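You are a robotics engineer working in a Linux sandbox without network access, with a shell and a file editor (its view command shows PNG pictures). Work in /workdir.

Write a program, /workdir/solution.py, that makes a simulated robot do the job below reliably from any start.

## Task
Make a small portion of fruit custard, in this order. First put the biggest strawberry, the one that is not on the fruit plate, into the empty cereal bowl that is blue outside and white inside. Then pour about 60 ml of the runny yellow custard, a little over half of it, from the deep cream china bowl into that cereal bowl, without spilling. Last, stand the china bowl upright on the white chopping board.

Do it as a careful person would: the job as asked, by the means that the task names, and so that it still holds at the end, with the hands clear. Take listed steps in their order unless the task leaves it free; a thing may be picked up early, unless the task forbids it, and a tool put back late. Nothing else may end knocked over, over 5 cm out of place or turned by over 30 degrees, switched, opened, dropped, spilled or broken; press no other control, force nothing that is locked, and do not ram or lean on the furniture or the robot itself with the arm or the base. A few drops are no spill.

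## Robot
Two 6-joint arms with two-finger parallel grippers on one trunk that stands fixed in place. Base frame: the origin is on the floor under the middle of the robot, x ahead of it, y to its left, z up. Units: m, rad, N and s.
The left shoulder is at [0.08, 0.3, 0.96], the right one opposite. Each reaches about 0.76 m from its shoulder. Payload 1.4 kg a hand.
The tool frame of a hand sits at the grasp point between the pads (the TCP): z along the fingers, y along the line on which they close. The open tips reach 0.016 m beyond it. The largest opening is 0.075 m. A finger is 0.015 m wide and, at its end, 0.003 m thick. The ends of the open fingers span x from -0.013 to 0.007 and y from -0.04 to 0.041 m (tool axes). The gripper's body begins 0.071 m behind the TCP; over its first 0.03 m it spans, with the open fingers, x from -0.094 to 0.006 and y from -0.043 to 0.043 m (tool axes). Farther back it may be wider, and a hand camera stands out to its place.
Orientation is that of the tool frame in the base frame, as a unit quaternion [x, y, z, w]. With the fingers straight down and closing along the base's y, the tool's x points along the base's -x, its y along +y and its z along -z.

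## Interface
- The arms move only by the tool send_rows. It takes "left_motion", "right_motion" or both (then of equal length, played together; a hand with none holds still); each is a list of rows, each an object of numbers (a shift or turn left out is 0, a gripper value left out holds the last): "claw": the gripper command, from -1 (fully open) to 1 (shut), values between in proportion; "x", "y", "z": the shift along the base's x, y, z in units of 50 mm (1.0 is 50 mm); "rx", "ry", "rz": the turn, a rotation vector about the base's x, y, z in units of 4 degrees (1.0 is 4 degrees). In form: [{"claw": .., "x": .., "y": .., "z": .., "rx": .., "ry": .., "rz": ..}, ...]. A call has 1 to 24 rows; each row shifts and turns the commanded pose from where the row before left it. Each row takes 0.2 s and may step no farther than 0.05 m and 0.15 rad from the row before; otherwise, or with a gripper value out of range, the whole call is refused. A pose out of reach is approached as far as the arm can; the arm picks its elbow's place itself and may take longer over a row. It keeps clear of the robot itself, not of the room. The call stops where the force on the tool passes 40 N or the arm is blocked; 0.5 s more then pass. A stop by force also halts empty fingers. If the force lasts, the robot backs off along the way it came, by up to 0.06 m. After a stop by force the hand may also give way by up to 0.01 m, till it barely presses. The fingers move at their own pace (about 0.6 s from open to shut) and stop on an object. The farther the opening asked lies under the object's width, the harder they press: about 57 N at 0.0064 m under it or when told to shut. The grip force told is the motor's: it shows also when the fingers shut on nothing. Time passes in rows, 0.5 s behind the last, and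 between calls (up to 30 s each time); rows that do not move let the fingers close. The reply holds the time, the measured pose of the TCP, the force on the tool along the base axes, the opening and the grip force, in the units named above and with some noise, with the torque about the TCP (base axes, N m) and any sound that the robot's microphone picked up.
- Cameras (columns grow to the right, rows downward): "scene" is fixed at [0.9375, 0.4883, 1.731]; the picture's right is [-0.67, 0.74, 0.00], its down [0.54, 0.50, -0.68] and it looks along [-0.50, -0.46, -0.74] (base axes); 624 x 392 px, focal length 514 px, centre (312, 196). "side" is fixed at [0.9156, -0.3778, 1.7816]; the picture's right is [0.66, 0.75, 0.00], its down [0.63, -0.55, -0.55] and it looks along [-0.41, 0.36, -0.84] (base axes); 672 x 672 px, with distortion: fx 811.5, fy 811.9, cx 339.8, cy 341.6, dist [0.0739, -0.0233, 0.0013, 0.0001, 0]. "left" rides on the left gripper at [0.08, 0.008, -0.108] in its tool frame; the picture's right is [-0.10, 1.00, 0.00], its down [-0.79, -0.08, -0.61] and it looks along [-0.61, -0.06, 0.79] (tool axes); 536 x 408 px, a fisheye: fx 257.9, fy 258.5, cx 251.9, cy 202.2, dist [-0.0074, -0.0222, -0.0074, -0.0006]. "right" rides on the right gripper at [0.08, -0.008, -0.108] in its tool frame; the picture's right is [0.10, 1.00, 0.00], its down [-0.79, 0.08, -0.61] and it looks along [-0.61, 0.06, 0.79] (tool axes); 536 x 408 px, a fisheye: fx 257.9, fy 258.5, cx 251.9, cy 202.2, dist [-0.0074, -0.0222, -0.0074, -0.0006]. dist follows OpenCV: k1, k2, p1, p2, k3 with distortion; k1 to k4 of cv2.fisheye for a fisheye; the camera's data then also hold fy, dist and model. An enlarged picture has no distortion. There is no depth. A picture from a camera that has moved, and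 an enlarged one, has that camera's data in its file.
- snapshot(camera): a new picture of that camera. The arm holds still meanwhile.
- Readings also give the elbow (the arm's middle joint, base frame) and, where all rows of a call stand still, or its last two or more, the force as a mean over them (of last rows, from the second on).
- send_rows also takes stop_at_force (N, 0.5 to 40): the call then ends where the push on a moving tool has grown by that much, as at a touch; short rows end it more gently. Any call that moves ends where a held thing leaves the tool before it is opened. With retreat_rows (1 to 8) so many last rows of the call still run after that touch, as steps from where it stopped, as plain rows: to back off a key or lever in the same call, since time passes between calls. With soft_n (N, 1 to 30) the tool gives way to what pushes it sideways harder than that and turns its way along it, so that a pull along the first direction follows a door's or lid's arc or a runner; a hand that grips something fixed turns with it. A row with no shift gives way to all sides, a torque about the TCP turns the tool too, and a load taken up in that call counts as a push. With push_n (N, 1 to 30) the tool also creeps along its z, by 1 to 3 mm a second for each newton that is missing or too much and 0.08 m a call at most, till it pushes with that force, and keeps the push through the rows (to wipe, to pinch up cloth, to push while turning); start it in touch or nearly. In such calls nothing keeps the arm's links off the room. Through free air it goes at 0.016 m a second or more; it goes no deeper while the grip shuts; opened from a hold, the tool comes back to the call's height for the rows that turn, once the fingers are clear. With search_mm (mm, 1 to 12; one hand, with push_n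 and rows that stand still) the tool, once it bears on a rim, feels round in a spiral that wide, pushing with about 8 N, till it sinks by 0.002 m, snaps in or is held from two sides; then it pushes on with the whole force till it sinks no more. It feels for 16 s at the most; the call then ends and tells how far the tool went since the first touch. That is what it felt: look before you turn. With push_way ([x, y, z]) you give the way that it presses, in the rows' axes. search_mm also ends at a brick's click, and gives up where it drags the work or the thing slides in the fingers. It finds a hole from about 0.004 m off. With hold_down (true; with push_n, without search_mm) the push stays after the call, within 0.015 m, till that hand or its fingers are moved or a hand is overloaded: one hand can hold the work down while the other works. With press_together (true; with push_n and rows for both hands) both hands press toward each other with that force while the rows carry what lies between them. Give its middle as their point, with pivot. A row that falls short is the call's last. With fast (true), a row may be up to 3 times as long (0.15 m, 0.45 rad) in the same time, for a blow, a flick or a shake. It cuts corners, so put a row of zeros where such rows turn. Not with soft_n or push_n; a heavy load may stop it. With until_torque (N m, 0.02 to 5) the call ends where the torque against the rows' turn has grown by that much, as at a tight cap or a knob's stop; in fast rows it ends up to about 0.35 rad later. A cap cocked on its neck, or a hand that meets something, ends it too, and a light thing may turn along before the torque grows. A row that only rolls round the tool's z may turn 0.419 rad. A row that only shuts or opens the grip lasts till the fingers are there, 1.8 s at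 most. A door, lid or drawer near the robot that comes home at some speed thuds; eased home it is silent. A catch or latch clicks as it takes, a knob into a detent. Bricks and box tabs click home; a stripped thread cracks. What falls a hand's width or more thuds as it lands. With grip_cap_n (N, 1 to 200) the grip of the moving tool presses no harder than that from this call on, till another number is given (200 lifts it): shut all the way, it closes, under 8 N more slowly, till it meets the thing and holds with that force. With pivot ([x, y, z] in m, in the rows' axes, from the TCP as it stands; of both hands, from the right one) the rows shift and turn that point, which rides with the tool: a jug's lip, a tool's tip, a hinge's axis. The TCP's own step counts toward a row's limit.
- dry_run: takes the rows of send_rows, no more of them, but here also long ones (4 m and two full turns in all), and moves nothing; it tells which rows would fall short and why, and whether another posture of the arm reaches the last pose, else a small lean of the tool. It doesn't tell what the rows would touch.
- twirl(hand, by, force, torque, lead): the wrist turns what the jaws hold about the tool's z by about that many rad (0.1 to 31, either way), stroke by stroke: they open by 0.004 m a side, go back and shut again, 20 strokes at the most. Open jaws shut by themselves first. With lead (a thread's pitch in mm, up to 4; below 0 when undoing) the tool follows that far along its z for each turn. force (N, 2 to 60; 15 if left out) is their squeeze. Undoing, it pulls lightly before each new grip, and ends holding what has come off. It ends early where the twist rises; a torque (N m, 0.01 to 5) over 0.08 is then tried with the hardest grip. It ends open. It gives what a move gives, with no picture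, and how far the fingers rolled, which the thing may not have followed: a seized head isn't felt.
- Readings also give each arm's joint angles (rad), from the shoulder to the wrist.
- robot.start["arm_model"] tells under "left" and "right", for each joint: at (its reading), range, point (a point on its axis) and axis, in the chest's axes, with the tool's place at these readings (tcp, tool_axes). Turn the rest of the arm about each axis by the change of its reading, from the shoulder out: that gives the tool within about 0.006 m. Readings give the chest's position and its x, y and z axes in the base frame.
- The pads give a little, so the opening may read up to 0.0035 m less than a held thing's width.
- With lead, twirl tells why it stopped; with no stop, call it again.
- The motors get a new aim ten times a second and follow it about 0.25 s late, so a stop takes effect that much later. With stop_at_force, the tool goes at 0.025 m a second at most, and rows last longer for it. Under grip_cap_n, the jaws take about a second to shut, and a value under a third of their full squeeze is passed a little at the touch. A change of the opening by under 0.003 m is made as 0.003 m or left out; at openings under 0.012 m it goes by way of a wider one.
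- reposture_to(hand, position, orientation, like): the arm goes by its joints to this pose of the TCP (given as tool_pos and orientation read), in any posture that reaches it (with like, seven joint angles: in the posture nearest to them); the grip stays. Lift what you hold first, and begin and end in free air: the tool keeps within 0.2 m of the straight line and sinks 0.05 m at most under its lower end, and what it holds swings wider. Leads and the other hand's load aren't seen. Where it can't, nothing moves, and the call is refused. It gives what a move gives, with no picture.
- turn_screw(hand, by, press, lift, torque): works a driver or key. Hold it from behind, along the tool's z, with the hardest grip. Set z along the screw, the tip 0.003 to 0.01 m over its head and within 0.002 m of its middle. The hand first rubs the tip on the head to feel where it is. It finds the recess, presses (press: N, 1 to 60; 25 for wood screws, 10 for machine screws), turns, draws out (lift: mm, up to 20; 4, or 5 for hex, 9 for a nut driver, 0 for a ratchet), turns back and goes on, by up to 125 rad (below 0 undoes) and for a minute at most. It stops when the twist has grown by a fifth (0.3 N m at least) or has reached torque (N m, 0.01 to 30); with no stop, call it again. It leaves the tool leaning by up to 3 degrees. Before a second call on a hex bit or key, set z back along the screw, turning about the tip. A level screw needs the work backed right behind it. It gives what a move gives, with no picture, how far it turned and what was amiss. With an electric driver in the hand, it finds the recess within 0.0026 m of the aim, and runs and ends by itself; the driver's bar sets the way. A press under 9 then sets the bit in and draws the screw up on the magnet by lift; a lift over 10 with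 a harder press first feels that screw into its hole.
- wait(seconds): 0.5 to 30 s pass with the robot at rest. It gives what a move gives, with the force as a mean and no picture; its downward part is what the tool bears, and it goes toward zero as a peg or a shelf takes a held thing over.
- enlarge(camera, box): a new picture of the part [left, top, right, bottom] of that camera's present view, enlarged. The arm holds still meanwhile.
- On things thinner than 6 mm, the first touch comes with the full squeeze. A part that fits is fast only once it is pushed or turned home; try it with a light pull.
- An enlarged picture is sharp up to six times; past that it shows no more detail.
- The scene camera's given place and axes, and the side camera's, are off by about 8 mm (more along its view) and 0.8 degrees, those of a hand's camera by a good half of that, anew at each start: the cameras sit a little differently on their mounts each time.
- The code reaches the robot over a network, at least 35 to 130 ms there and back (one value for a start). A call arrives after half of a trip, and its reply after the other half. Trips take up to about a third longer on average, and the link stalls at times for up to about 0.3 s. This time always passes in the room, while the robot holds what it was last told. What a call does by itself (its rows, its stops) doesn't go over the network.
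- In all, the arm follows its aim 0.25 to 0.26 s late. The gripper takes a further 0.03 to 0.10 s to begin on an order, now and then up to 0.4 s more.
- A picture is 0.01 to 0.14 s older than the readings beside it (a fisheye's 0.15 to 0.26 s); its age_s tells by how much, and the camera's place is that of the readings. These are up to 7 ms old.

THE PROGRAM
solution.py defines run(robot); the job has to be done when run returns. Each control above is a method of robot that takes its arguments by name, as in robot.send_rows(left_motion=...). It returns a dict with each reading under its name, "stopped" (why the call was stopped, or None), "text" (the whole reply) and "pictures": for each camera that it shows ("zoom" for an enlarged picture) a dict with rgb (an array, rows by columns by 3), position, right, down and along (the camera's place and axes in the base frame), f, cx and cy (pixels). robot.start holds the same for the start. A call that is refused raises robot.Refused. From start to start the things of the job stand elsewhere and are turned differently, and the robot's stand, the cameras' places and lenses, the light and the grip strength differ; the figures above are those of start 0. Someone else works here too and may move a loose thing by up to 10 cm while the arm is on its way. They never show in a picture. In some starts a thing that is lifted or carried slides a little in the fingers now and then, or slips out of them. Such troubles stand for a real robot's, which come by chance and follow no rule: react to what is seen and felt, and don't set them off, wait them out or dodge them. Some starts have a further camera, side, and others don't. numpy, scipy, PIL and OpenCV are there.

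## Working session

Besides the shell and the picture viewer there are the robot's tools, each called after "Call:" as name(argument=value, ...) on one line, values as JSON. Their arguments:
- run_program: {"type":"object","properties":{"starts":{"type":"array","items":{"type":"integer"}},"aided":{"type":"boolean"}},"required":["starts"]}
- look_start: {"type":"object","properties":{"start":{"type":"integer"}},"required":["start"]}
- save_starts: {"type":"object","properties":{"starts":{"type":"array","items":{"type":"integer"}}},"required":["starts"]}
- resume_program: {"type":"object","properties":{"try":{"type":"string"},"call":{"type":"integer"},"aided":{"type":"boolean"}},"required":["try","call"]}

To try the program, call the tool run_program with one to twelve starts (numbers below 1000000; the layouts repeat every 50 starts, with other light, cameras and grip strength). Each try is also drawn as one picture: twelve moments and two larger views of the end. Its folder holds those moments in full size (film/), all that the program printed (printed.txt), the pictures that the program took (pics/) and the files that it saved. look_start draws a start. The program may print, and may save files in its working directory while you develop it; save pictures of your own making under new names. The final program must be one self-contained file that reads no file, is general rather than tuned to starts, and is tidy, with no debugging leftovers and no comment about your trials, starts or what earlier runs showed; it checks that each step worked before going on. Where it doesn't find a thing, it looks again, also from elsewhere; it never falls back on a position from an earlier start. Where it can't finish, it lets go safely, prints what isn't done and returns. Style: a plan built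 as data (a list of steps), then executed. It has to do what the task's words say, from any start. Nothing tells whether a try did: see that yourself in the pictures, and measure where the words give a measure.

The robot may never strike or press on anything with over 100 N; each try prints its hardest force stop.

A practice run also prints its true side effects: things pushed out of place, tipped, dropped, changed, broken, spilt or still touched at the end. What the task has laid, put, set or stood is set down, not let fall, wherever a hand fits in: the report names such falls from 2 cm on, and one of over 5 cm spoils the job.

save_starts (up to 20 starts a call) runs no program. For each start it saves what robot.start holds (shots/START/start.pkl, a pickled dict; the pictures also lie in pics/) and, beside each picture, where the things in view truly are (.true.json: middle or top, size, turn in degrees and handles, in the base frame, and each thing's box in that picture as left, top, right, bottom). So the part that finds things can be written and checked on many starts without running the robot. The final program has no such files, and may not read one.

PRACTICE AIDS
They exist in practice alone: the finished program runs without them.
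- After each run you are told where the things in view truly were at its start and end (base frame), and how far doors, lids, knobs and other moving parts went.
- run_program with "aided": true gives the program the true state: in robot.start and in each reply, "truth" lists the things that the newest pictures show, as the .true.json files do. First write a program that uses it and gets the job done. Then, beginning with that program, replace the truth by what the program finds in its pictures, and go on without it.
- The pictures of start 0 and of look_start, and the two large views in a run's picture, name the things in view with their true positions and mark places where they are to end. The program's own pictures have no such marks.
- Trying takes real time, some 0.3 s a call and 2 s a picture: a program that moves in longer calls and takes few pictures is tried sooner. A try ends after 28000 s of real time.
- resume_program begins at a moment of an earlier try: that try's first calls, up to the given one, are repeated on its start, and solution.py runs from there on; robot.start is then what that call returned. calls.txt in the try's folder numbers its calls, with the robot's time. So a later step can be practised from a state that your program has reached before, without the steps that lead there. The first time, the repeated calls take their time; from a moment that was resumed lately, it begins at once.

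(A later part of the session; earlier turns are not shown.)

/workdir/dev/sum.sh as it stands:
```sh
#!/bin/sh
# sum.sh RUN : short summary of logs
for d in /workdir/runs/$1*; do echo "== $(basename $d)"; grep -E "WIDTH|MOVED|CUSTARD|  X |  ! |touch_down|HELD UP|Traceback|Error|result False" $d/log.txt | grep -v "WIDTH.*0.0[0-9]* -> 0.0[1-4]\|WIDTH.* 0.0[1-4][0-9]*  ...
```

Call:
run_program(starts=[224,325,831,933,1034,1135,1236,1337], aided=true)

```text
start 224: the program ran to its end; ended at 183 s after 133 calls; force stops 0; side effects: none; picture: runs/025_start224/film.png
truly, at the start (base frame, m): big strawberry middle [0.442, -0.148, 0.918], turned -83.0 degrees; cereal bowl middle [0.574, -0.057, 0.934], turned -22.0 degrees; deep china bowl middle [0.504, -0.251, 0.926], turned -86.0 degrees; chopping board top [0.499, 0.29, 0.912], turned -112.0 degrees; chopping board middle [0.499, 0.29, 0.906], turned -112.0 degrees; top counter drawer middle [0.632, -0.25, 0.771], slid to 0.0 (shut 0.0, open 0.475); spoon middle [0.682, -0.315, 0.909], turned 85.0 degrees; kitchen scale tare button middle [0.708, 0.289, 0.919], slid to -0.0 (shut 0.0, open 0.002); baking cupboard door middle [0.434, 0.363, 0.506], turned to 0.0 degrees (shut 0.0, open 108.0); second counter drawer middle [0.632, -0.25, 0.629], slid to 0.0 (shut 0.0, open 0.475)
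truly, at the end (base frame, m): big strawberry middle [0.587, -0.047, 0.926], turned -19.0 degrees; cereal bowl middle [0.574, -0.057, 0.934], turned -23.0 degrees; deep china bowl middle [0.474, 0.225, 0.938], turned -38.0 degrees; chopping board top [0.499, 0.29, 0.912], turned -112.0 degrees; chopping board middle [0.499, 0.29, 0.906], turned -112.0 degrees; spoon middle [0.682, -0.315, 0.909], turned 85.0 degrees; top counter drawer middle [0.632, -0.25, 0.771], slid to 0.0 (shut 0.0, open 0.475); kitchen scale tare button middle [0.708, 0.289, 0.919], slid to -0.0 (shut 0.0, open 0.002)
truly, parts that move: top counter drawer slides from 0 (shut) to 475 (open) mm: 0 at the start, 0 to 0 on the way, 0 at the end; kitchen scale tare button slides from 0 (shut) to 2 (open) mm: -0 at the start, -0 to -0 on the way, -0 at the end; baking cupboard door turns from 0 (shut) to 108 (open) degrees: 0 at the start, 0 to 0 on the way, 0 at the end; second counter drawer slides from 0 (shut) to 475 (open) mm: 0 at the start, 0 to 0 on the way, 0 at the end
Done, with about 60 ml of custard poured.

start 325: the program ran to its end; ended at 294 s after 237 calls; force stops 0; side effects: none; picture: runs/025_start325/film.png
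truly, at the start (base frame, m): big strawberry middle [0.58, -0.135, 0.918], turned 0.0 degrees; cereal bowl middle [0.689, 0.024, 0.934], turned -95.0 degrees; deep china bowl middle [0.436, -0.203, 0.926], turned 83.0 degrees; chopping board top [0.492, 0.361, 0.912], turned -106.0 degrees; chopping board middle [0.492, 0.361, 0.906], turned -106.0 degrees; top counter drawer middle [0.632, -0.2, 0.771], slid to 0.0 (shut 0.0, open 0.475); kitchen scale tare button middle [0.708, 0.339, 0.919], slid to -0.0 (shut 0.0, open 0.002); baking cupboard door middle [0.434, 0.413, 0.506], turned to 0.0 degrees (shut 0.0, open 108.0); spoon middle [0.682, -0.265, 0.909], turned 85.0 degrees
truly, at the end (base frame, m): big strawberry middle [0.674, 0.016, 0.927], turned 124.0 degrees; cereal bowl middle [0.653, 0.012, 0.934], turned -95.0 degrees; deep china bowl middle [0.427, 0.29, 0.938], turned 113.0 degrees; chopping board top [0.492, 0.361, 0.912], turned -106.0 degrees; chopping board middle [0.492, 0.361, 0.906], turned -106.0 degrees
truly, parts that move: top counter drawer slides from 0 (shut) to 475 (open) mm: 0 at the start, 0 to 0 on the way, 0 at the end; kitchen scale tare button slides from 0 (shut) to 2 (open) mm: -0 at the start, -0 to -0 on the way, -0 at the end; baking cupboard door turns from 0 (shut) to 108 (open) degrees: 0 at the start, 0 to 0 on the way, 0 at the end; second counter drawer slides from 0 (shut) to 475 (open) mm: 0 at the start, 0 to 0 on the way, 0 at the end
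Trouble while trying to put the strawberry into the cereal bowl: the right arm was stopped: stopped in row 7 (right hand): the held thing left the tool; the commanded pose is now the measured one.
Trouble while trying to put the strawberry into the cereal bowl: the right arm was stopped: stopped in row 1 (right hand): the held thing left the tool; the commanded pose is now the measured one.
Trouble while trying to put the strawberry into the cereal bowl: the right hand cannot reach the strawberry.
Done, with about 57 ml of custard poured.

start 831: the program ran to its end; ended at 207 s after 158 calls; force stops 0; side effects: none; picture: runs/025_start831/film.png
truly, at the start (base frame, m): big strawberry middle [0.413, -0.089, 0.918], turned 123.0 degrees; cereal bowl middle [0.537, -0.063, 0.934], turned -85.0 degrees; deep china bowl middle [0.454, -0.324, 0.926], turned 24.0 degrees; chopping board top [0.438, 0.228, 0.912], turned -78.0 degrees; top counter drawer middle [0.582, -0.25, 0.771], slid to 0.0 (shut 0.0, open 0.475); chopping board middle [0.438, 0.228, 0.906], turned -78.0 degrees; spoon middle [0.632, -0.315, 0.909], turned 85.0 degrees; second counter drawer middle [0.582, -0.25, 0.629], slid to 0.0 (shut 0.0, open 0.475); glass sugar bowl middle [0.72, -0.188, 0.926], turned -90.0 degrees
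truly, at the end (base frame, m): big strawberry middle [0.555, -0.054, 0.926], turned 134.0 degrees; cereal bowl middle [0.537, -0.063, 0.934], turned -85.0 degrees; deep china bowl middle [0.471, 0.174, 0.938], turned 78.0 degrees; chopping board top [0.438, 0.228, 0.912], turned -78.0 degrees; spoon middle [0.632, -0.315, 0.909], turned 85.0 degrees; top counter drawer middle [0.582, -0.25, 0.771], slid to 0.0 (shut 0.0, open 0.475)
truly, parts that move: top counter drawer slides from 0 (shut) to 475 (open) mm: 0 at the start, 0 to 0 on the way, 0 at the end; second counter drawer slides from 0 (shut) to 475 (open) mm: 0 at the start, 0 to 0 on the way, 0 at the end; kitchen scale tare button slides from 0 (shut) to 2 (open) mm: -0 at the start, -0 to -0 on the way, -0 at the end
Done, with about 59 ml of custard poured.

start 933: the program ran to its end; ended at 257 s after 202 calls; force stops 0; side effects: none; picture: runs/025_start933/film.png
truly, at the start (base frame, m): big strawberry middle [0.465, -0.018, 0.918], turned 163.0 degrees; cereal bowl middle [0.611, -0.091, 0.934], turned 79.0 degrees; deep china bowl middle [0.511, -0.258, 0.926], turned 88.0 degrees; chopping board top [0.511, 0.23, 0.912], turned -100.0 degrees; chopping board middle [0.511, 0.23, 0.906], turned -100.0 degrees; top counter drawer middle [0.632, -0.25, 0.771], slid to 0.0 (shut 0.0, open 0.475); spoon middle [0.682, -0.315, 0.909], turned 85.0 degrees; kitchen scale tare button middle [0.708, 0.289, 0.919], slid to -0.0 (shut 0.0, open 0.002); baking cupboard door middle [0.434, 0.363, 0.506], turned to 0.0 degrees (shut 0.0, open 108.0); second counter drawer middle [0.632, -0.25, 0.629], slid to 0.0 (shut 0.0, open 0.475)
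truly, at the end (base frame, m): big strawberry middle [0.626, -0.082, 0.926], turned 152.0 degrees; cereal bowl middle [0.611, -0.091, 0.934], turned 79.0 degrees; deep china bowl middle [0.513, 0.173, 0.938], turned 130.0 degrees; chopping board top [0.511, 0.23, 0.912], turned -100.0 degrees; chopping board middle [0.511, 0.23, 0.906], turned -100.0 degrees; spoon middle [0.682, -0.315, 0.909], turned 85.0 degrees; top counter drawer middle [0.632, -0.25, 0.771], slid to 0.0 (shut 0.0, open 0.475)
truly, parts that move: top counter drawer slides from 0 (shut) to 475 (open) mm: 0 at the start, 0 to 0 on the way, 0 at the end; kitchen scale tare button slides from 0 (shut) to 2 (open) mm: -0 at the start, -0 to -0 on the way, -0 at the end; baking cupboard door turns from 0 (shut) to 108 (open) degrees: 0 at the start, 0 to 0 on the way, 0 at the end; second counter drawer slides from 0 (shut) to 475 (open) mm: 0 at the start, 0 to 0 on the way, 0 at the end
Done, with about 58 ml of custard poured.

start 1034: the program ran to its end; ended at 194 s after 146 calls; force stops 0; side effects: none; picture: runs/025_start1034/film.png
truly, at the start (base frame, m): big strawberry middle [0.554, -0.024, 0.918], turned 160.0 degrees; cereal bowl middle [0.546, -0.15, 0.934], turned 179.0 degrees; deep china bowl middle [0.527, -0.304, 0.926], turned -7.0 degrees; chopping board top [0.51, 0.264, 0.912], turned 78.0 degrees; chopping board middle [0.51, 0.264, 0.906], turned 78.0 degrees; top counter drawer middle [0.632, -0.3, 0.771], slid to 0.0 (shut 0.0, open 0.475); spoon middle [0.682, -0.365, 0.909], turned 85.0 degrees; baking cupboard door middle [0.434, 0.313, 0.506], turned to 0.0 degrees (shut 0.0, open 108.0); kitchen scale tare button middle [0.708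, 0.239, 0.919], slid to -0.0 (shut 0.0, open 0.002); second counter drawer middle [0.632, -0.3, 0.629], slid to 0.0 (shut 0.0, open 0.475)
truly, at the end (base frame, m): big strawberry middle [0.543, -0.152, 0.926], turned 179.0 degrees; cereal bowl middle [0.546, -0.15, 0.934], turned 179.0 degrees; deep china bowl middle [0.499, 0.202, 0.938], turned 47.0 degrees; chopping board top [0.51, 0.264, 0.912], turned 77.0 degrees; chopping board middle [0.51, 0.264, 0.906], turned 77.0 degrees; spoon middle [0.682, -0.365, 0.909], turned 85.0 degrees; top counter drawer middle [0.632, -0.3, 0.771], slid to 0.0 (shut 0.0, open 0.475)
truly, parts that move: top counter drawer slides from 0 (shut) to 475 (open) mm: 0 at the start, 0 to 0 on the way, 0 at the end; baking cupboard door turns from 0 (shut) to 108 (open) degrees: 0 at the start, 0 to 0 on the way, 0 at the end; kitchen scale tare button slides from 0 (shut) to 2 (open) mm: -0 at the start, -0 to -0 on the way, -0 at the end; second counter drawer slides from 0 (shut) to 475 (open) mm: 0 at the start, 0 to 0 on the way, 0 at the end
Done, with about 56 ml of custard poured.

start 1135: the program ran to its end; ended at 250 s after 206 calls; force stops 0; side effects: none; picture: runs/025_start1135/film.png
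truly, at the start (base frame, m): big strawberry middle [0.417, -0.066, 0.918], turned -140.0 degrees; cereal bowl middle [0.612, -0.044, 0.934], turned 88.0 degrees; deep china bowl middle [0.45, -0.249, 0.926], turned -165.0 degrees; chopping board top [0.51, 0.221, 0.912], turned 80.0 degrees; chopping board middle [0.51, 0.221, 0.906], turned 80.0 degrees; top counter drawer middle [0.632, -0.25, 0.771], slid to 0.0 (shut 0.0, open 0.475); kitchen scale tare button middle [0.708, 0.289, 0.919], slid to -0.0 (shut 0.0, open 0.002); baking cupboard door middle [0.434, 0.363, 0.506], turned to 0.0 degrees (shut 0.0, open 108.0); spoon middle [0.682, -0.315, 0.909], turned 85.0 degrees; second counter drawer middle [0.632, -0.25, 0.629], slid to 0.0 (shut 0.0, open 0.475)
truly, at the end (base frame, m): big strawberry middle [0.635, -0.042, 0.927], turned -166.0 degrees; cereal bowl middle [0.612, -0.044, 0.934], turned 88.0 degrees; deep china bowl middle [0.514, 0.154, 0.938], turned -123.0 degrees; chopping board top [0.51, 0.221, 0.912], turned 80.0 degrees; chopping board middle [0.51, 0.221, 0.906], turned 80.0 degrees; kitchen scale tare button middle [0.708, 0.289, 0.919], slid to -0.0 (shut 0.0, open 0.002)
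truly, parts that move: top counter drawer slides from 0 (shut) to 475 (open) mm: 0 at the start, 0 to 0 on the way, 0 at the end; kitchen scale tare button slides from 0 (shut) to 2 (open) mm: -0 at the start, -0 to -0 on the way, -0 at the end; baking cupboard door turns from 0 (shut) to 108 (open) degrees: 0 at the start, 0 to 0 on the way, 0 at the end; second counter drawer slides from 0 (shut) to 475 (open) mm: 0 at the start, 0 to 0 on the way, 0 at the end
Trouble while trying to pour 60 ml of custard into the cereal bowl: the china bowl does not stay where it is seen.
Done, with about 58 ml of custard poured.

start 1236: the program ran to its end; ended at 194 s after 156 calls; force stops 0; side effects: none; picture: runs/025_start1236/film.png
truly, at the start (base frame, m): big strawberry middle [0.466, -0.074, 0.918], turned -64.0 degrees; cereal bowl middle [0.592, -0.095, 0.934], turned -90.0 degrees; deep china bowl middle [0.472, -0.258, 0.926], turned 155.0 degrees; chopping board top [0.528, 0.182, 0.912], turned -87.0 degrees; chopping board middle [0.528, 0.182, 0.906], turned -87.0 degrees; top counter drawer middle [0.632, -0.25, 0.771], slid to 0.0 (shut 0.0, open 0.475); spoon middle [0.682, -0.315, 0.909], turned 85.0 degrees; kitchen scale tare button middle [0.708, 0.289, 0.919], slid to -0.0 (shut 0.0, open 0.002); baking cupboard door middle [0.434, 0.363, 0.506], turned to 0.0 degrees (shut 0.0, open 108.0); second counter drawer middle [0.632, -0.25, 0.629], slid to 0.0 (shut 0.0, open 0.475)
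truly, at the end (base frame, m): big strawberry middle [0.607, -0.085, 0.926], turned -49.0 degrees; cereal bowl middle [0.592, -0.095, 0.934], turned -90.0 degrees; deep china bowl middle [0.548, 0.131, 0.938], turned -179.0 degrees; chopping board top [0.528, 0.182, 0.912], turned -87.0 degrees; chopping board middle [0.528, 0.182, 0.906], turned -87.0 degrees; spoon middle [0.682, -0.315, 0.909], turned 85.0 degrees; top counter drawer middle [0.632, -0.25, 0.771], slid to 0.0 (shut 0.0, open 0.475); kitchen scale tare button middle [0.708, 0.289, 0.919], slid to -0.0 (shut 0.0, open 0.002)
truly, parts that move: top counter drawer slides from 0 (shut) to 475 (open) mm: 0 at the start, 0 to 0 on the way, 0 at the end; kitchen scale tare button slides from 0 (shut) to 2 (open) mm: -0 at the start, -0 to -0 on the way, -0 at the end; baking cupboard door turns from 0 (shut) to 108 (open) degrees: 0 at the start, 0 to 0 on the way, 0 at the end; second counter drawer slides from 0 (shut) to 475 (open) mm: 0 at the start, 0 to 0 on the way, 0 at the end
Done, with about 62 ml of custard poured.

start 1337: the program ran to its end; ended at 208 s after 169 calls; force stops 0; side effects: none; picture: runs/025_start1337/film.png
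truly, at the start (base frame, m): big strawberry middle [0.496, 0.068, 0.918], turned 42.0 degrees; cereal bowl middle [0.601, -0.057, 0.934], turned -2.0 degrees; deep china bowl middle [0.454, -0.266, 0.926], turned -61.0 degrees; chopping board top [0.512, 0.349, 0.912], turned 90.0 degrees; chopping board middle [0.512, 0.349, 0.906], turned 90.0 degrees; top counter drawer middle [0.632, -0.25, 0.771], slid to 0.0 (shut 0.0, open 0.475); spoon middle [0.682, -0.315, 0.909], turned 85.0 degrees; kitchen scale tare button middle [0.708, 0.289, 0.919], slid to -0.0 (shut 0.0, open 0.002); baking cupboard door middle [0.434, 0.363, 0.506], turned to 0.0 degrees (shut 0.0, open 108.0); second counter drawer middle [0.632, -0.25, 0.629], slid to 0.0 (shut 0.0, open 0.475)
truly, at the end (base frame, m): big strawberry middle [0.611, -0.049, 0.926], turned 26.0 degrees; cereal bowl middle [0.601, -0.057, 0.934], turned -2.0 degrees; deep china bowl middle [0.493, 0.295, 0.938], turned -2.0 degrees; chopping board top [0.512, 0.349, 0.912], turned 90.0 degrees; chopping board middle [0.512, 0.349, 0.906], turned 90.0 degrees; spoon middle [0.682, -0.315, 0.909], turned 85.0 degrees; top counter drawer middle [0.632, -0.25, 0.771], slid to 0.0 (shut 0.0, open 0.475); kitchen scale tare button middle [0.708, 0.289, 0.919], slid to -0.0 (shut 0.0, open 0.002)
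truly, parts that move: top counter drawer slides from 0 (shut) to 475 (open) mm: 0 at the start, 0 to 0 on the way, 0 at the end; kitchen scale tare button slides from 0 (shut) to 2 (open) mm: -0 at the start, -0 to -0 on the way, -0 at the end; baking cupboard door turns from 0 (shut) to 108 (open) degrees: 0 at the start, 0 to 0 on the way, 0 at the end; second counter drawer slides from 0 (shut) to 475 (open) mm: 0 at the start, 0 to 0 on the way, 0 at the end
Done, with about 61 ml of custard poured.
```

```bash
cd /workdir/dev; sh sum.sh 025 120 | grep -v "MOVED china \[-[0-9].0 \|WIDTH call.*0.00[4-7][0-9]* -> 0.00[4-7]"; awk '/STEP pour/{f=1} f' ../runs/025_start1135/log.txt | grep -E "find_china|level_by|  X " | head -24 | cut -c1-140
```

```text
== 025_start1034
 38.5 MOVED big straw [-5.0 1.0 -9.0] call 28 send_rows hand [0.5533, -0.1475, 0.9401]
 93.0 gauge CUSTARD 106.6 POURED 0.0
 119.1 gauge CUSTARD 80.6 POURED 26.0
 153.6 gauge CUSTARD 50.5 POURED 56.1
 177.9 touch_down z-h 17 15 11 4 1 1 1 TRUE china [499.0 202.0 938.0] tilt 1
== 025_start1135
 19.8 MOVED big straw [-3.0 4.0 0.0] call 15 send_rows hand [0.4106, -0.0696, 0.9184]
 34.4 MOVED big straw [-2.0 -7.0 -18.0] call 25 send_rows hand [0.6362, -0.0407, 0.9399]
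 140.2 gauge CUSTARD 109.4 POURED 0.0
 173.8 gauge CUSTARD 59.3 POURED 50.1
 210.4 gauge CUSTARD 51.0 POURED 58.4
 234.1 touch_down z-h 20 20 17 12 8 3 1 1 1 TRUE china [513.0 153.0 938.0] tilt 2
== 025_start1236
 35.6 MOVED big straw [6.0 2.0 -2.0] call 29 send_rows hand [0.596, -0.0928, 0.9319]
 70.3 MOVED china [8.0 5.0 0.0] call 54 send_rows hand [0.46, -0.2981, 0.9379]
 92.7 gauge CUSTARD 111.7 POURED 0.0
 124.3 gauge CUSTARD 67.8 POURED 44.0
 158.2 gauge CUSTARD 49.3 POURED 62.4
 180.4 touch_down z-h 18 19 12 9 3 -1 -1 -1 -1 TRUE china [547.0 130.0 939.0] tilt 3
== 025_start1337
 32.5 MOVED big straw [-1.0 0.0 -16.0] call 24 send_rows hand [0.6129, -0.0458, 0.9537]
 90.4 gauge CUSTARD 103.3 POURED 0.0
 123.1 gauge CUSTARD 42.4 POURED 60.9
 148.3 touch_down z-h 14 6 2 1 1 1 TRUE china [465.0 250.0 938.0] tilt 2
 163.2 WIDTH call 129 send_rows 0.0361 -> 0.0 [0.2745, 0.3009, 1.0282]
 196.8 touch_down z-h 18 14 8 3 -0 -1 -1 -1 TRUE china [491.0 296.0 940.0] tilt 5
== 025_start224
 109.2 gauge CUSTARD 104.9 POURED 0.0
 144.9 gauge CUSTARD 45.0 POURED 59.9
 167.8 touch_down z-h 15 15 12 2 1 1 0 TRUE china [474.0 225.0 938.0] tilt 2
== 025_start325
 32.6 MOVED cereal bowl [-27.0 -14.0 1.0] call 28 send_rows hand [0.6537, -0.0583, 0.9657]
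 33.6 MOVED cereal bowl [-7.0 -3.0 0.0] call 29 send_rows hand [0.6473, -0.0615, 0.9659]
 34.5 MOVED cereal bowl [0.0 3.0 -3.0] call 30 send_rows hand [0.6447, -0.0628, 0.9637]
 65.5 ! call 49 stopped in row 7 (right hand): the held thing left the tool; the commanded pose is now the measured one 
 65.5 X swing Trouble('the right arm was stopped: stopped in row 7 (right hand): the held thing left the tool; the comma
 66.3 WIDTH call 50 send_rows 0.0191 -> 0.0 [0.6305, -0.01, 1.0402]
 66.3 ! call 50 stopped in row 1 (right hand): the held thing left the tool; the commanded pose is now the measured one 
 66.3 X swing Trouble('the right arm was stopped: stopped in row 1 (right hand): the held thing left the tool; the comma
 104.7 MOVED china [8.0 2.0 1.0] call 75 send_rows hand [0.43, -0.2478, 0.957]
 131.2 gauge CUSTARD 112.1 POURED 0.0
 158.9 gauge CUSTARD 75.7 POURED 36.4
 187.7 gauge CUSTARD 77.5 POURED 34.5
 222.6 gauge CUSTARD 61.3 POURED 50.8
 255.4 gauge CUSTARD 54.7 POURED 57.3
 272.5 WIDTH call 223 send_rows 0.0043 -> 0.0036 [0.4355, 0.2368, 0.9982]
 277.1 touch_down z-h 20 19 7 5 4 4 TRUE china [427.0 289.0 938.0] tilt 2
== 025_start831
 34.5 MOVED big straw [8.0 4.0 -5.0] call 24 send_rows hand [0.5448, -0.063, 0.9311]
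 71.6 MOVED china [2.0 0.0 4.0] call 51 send_rows hand [0.4248, -0.3618, 0.9358]
 92.1 gauge CUSTARD 107.7 POURED 0.0
 126.8 gauge CUSTARD 57.0 POURED 50.7
 165.1 gauge CUSTARD 48.9 POURED 58.8
 192.3 touch_down z-h 17 19 14 9 3 -1 -1 -1 -1 TRUE china [470.0 173.0 938.0] tilt 2
== 025_start933
 37.2 MOVED big straw [5.0 0.0 -13.0] call 28 send_rows hand [0.6305, -0.0811, 0.9427]
 95.4 gauge CUSTARD 109.5 POURED 0.0
 129.7 gauge CUSTARD 59.1 POURED 50.5
 149.9 gauge CUSTARD 59.5 POURED 50.0
 184.0 gauge CUSTARD 55.5 POURED 54.1
 218.1 gauge CUSTARD 52.0 POURED 57.6
 241.9 touch_down z-h 16 14 8 4 -0 -1 -1 -1 TRUE china [512.0 172.0 938.0] tilt 1
  56.4      find_china 038_scene [459.2 -235.3 984.2] tilt 0.5 sup 0.90 err [9.2 13.7 33.2] truetilt 0
  56.4      find_china 039_side [455.4 -256.5 956.5] tilt 0.4 sup 1.00 err [5.4 -7.5 5.5] truetilt 0
  61.7      find_china 043_right [454.0 -250.4 946.7] tilt 2.9 sup 0.94 err [4.0 -1.4 -4.3] truetilt 0
  61.7   level_by (calls 44-43) right lean [ 2.2 -3.3 -3.6] shift [0.0 0.0 4.4]
  64.0      find_china 045_right None
  67.2      find_china 049_right [456.4 -252.0 951.1] tilt 0.3 sup 0.93 err [6.4 -3.0 0.1] truetilt 0
  67.2   level_by (calls 50-49) right lean [ 2.  -3.4 -3.3] shift [0.0 0.0 3.8]
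  70.2      find_china 052_right None
  73.5      find_china 056_right [456.9 -251.3 951.2] tilt 0.2 sup 0.92 err [6.9 -2.3 0.2] truetilt 0
  73.5   level_by (calls 57-56) right lean [ 2.  -3.2 -3.2] shift [0.0 0.0 3.6]
  76.3      find_china 059_right None
  79.7      find_china 063_right [456.5 -250.1 950.8] tilt 0.1 sup 0.92 err [6.5 -1.1 -0.2] truetilt 0
  79.7   level_by (calls 64-63) right lean [ 2.  -3.3 -3.3] shift [0.0 0.0 3.8]
  82.6      find_china 066_right None
  88.2      find_china 071_scene [459.2 -235.4 984.1] tilt 0.6 sup 0.90 err [9.2 13.6 33.1] truetilt 0
  88.2      find_china 072_side [455.4 -256.5 956.6] tilt 0.4 sup 1.00 err [5.4 -7.5 5.6] truetilt 0
  93.0      find_china 076_right [457.4 -250.4 950.9] tilt 0.2 sup 0.93 err [7.4 -1.4 -0.1] truetilt 0
  93.0   level_by (calls 77-76) right lean [ 2.1 -3.2 -3.3] shift [0.0 0.0 4.2]
  95.2      find_china 078_right None
  98.3      find_china 082_right [456.2 -250.8 951.1] tilt 0.2 sup 0.94 err [6.2 -1.8 0.1] truetilt 0
  98.3   level_by (calls 83-82) right lean [ 2.  -3.3 -3.2] shift [0.0 0.0 3.9]
 101.3      find_china 085_right [411.3 -239.5 970.3] tilt 1.9 sup 0.57 err [-38.7 9.5 19.3] truetilt 0
 101.3   level_by (calls 86-85) right lean [ 1.2 -5.1 -3.3] shift [0.0 0.0 -15.1]
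 104.9      find_china 089_right [458.4 -252.6 935.0] tilt 1.8 sup 0.95 err [8.4 -3.6 -16.0] truetilt 0
```

```bash
cd /workdir; ls; wc -l src/*.py; cat src/a_head.py
```

```text
dev
pics
runs
shots
solution.py
src
start0
  135 src/a_head.py
  329 src/b_vision.py
  235 src/c_arm.py
  205 src/d_poses.py
  557 src/e_job.py
  102 src/z_debug.py
 1563 total
"""Fruit custard: strawberry into the cereal bowl, 60 ml of custard over it, china bowl onto the board.

The fixed cameras tell roughly where things are. The hand cameras measure each thing against the
hand just before it is touched, and the left one reads the custard's level between short pours.
"""
from collections import namedtuple
from contextlib import contextmanager

import cv2
import numpy as np
from scipy.ndimage import map_coordinates
from scipy.optimize import least_squares
from scipy.spatial.transform import Rotation

UP = np.array([0.0, 0.0, 1.0])
DEG = np.pi / 180

PORTION_ML = 60.0
FILLING_ML = 110.0
BERRY_RADIUS = 0.018
BOARD_SIZE = np.array([0.30, 0.20])
BOARD_DOUBT = 0.04

# Heights of the counter, the board's top, the strawberry's middle and the two rims.
COUNTER_Z = 0.900
BOARD_Z = COUNTER_Z + 0.012
BERRY_Z = COUNTER_Z + BERRY_RADIUS
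CHINA_Z = COUNTER_Z + 0.051
CEREAL_Z = COUNTER_Z + 0.068


class Trouble(Exception):
    """A step did not work; it may be tried again."""


class OutOfReach(Trouble):
    """No pose of the hand does what is wanted."""


# ---------------------------------------------------------------- geometry

def unit(v):
    v = np.asarray(v, float)
    return v / np.maximum(np.linalg.norm(v, axis=-1, keepdims=True), 1e-12)


def rot(vector):
    return Rotation.from_rotvec(vector).as_matrix()


def rotvec(matrix):
    return Rotation.from_matrix(matrix).as_rotvec()


def angle_between(a, b):
    return np.arctan2(np.linalg.norm(np.cross(a, b), axis=-1), np.sum(a * b, axis=-1))


def turn_onto(a, b):
    """The shortest turn that takes direction a onto direction b."""
    return rot(unit(np.cross(a, b)) * angle_between(a, b))


def heading(angle):
    angle = np.asarray(angle, float)
    return np.stack([np.cos(angle), np.sin(angle), np.zeros_like(angle)], axis=-1)


def circle(count):
    return heading(np.arange(count) * 2 * np.pi / count)


def flat_distance(a, b):
    return np.linalg.norm((np.asarray(a) - b)[..., :2], axis=-1)


def at_height(point, z):
    return np.array([point[0], point[1], z])


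def grid(*axes):
    """All combinations of the given values, one array per axis."""
    return [a.ravel() for a in np.meshgrid(*axes, indexing="ij")]


class BowlShape:
    """A round bowl. Profiles are (radius, height) in mm from the middle of the rim, top down."""

    def __init__(self, outside, inside):
        self.outside = np.array(outside) / 1000
        self.inside = np.array(inside) / 1000
        self.radius = self.outside[:, 0].max()
        self.height = -self.outside[-1, 1]
        self.floor = self.inside[-1, 1]
        self.levels = np.arange(self.floor, self.inside[0, 1], 0.0001)
        self.volumes = np.cumsum(np.pi * self.inner_radius(self.levels) ** 2) * 0.0001 * 1e6
        self.skin = np.concatenate([circle(72) * r + UP * z for r, z in self.outside])
        outline = np.concatenate([[[0, self.floor]], self.inside[::-1], self.outside])
        start, run = outline[:-1], np.diff(outline, axis=0)
        offset = np.column_stack(grid(np.arange(120), np.arange(-80, 40)))[:, None] / 1000 - start
        share = np.clip(np.sum(offset * run, axis=-1) / np.sum(run * run, axis=-1), 0, 1)
        self.gaps = np.linalg.norm(offset - share[..., None] * run, axis=-1).min(axis=-1).reshape(120, 120)

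    def inner_radius(self, level):
        return np.interp(level, self.inside[::-1, 1], self.inside[::-1, 0])

    def millilitres(self, level, tilt):
        """What the bowl holds, tilted, up to a level that is measured from the middle of its rim."""
        radii = self.inner_radius(self.levels)
        wet = np.clip((level - self.levels * np.cos(tilt)) / (radii * np.sin(tilt) + 1e-6), -1, 1)
        return np.sum(radii ** 2 * (np.arccos(-wet) + wet * np.sqrt(1 - wet ** 2))) * 0.0001 * 1e6

    def level_of(self, millilitres):
        return float(np.interp(millilitres, self.volumes, self.levels))

    def gap(self, points):
        """Distance from the wall (true up to 4 cm) of points that are given from the middle of the rim."""
        cells = [1000 * np.hypot(points[..., 0], points[..., 1]), 1000 * points[..., 2] + 80]
        return map_coordinates(self.gaps, cells, order=1, mode="nearest")


CHINA = BowlShape(
    outside=[(53.4, 0), (54.8, -1.3), (54.3, -5), (53.2, -10), (52, -15), (50.3, -20), (48.3, -25),
             (46, -30), (43.2, -35), (39.6, -40), (34.5, -45), (27, -51)],
    inside=[(51.5, -1), (49.5, -10), (47.5, -16), (45.2, -21.4), (43.6, -25), (41.1, -30), (38, -35),
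            (33.5, -40), (25, -44.5)])
CEREAL = BowlShape(
    outside=[(73.8, 0), (75, -2), (72.5, -15), (66, -30), (56, -45), (37, -61), (36, -68)],
    inside=[(72, -1), (69, -15), (62.5, -30), (53.5, -43.7), (48.6, -48.5), (43.8, -52.6), (38.5, -57),
            (33, -61.2)])
BERRY_LUMP = BowlShape(outside=[(10, 20), (21, 8), (21, -17)], inside=[(9, 19), (1, 18)])

# A thing as seen. For a bowl: the middle of its rim and its axis. For the board: the middle of its top
# and the way of its long side. support tells how well the picture bears it out.
Seen = namedtuple("Seen", "place axis support")
```

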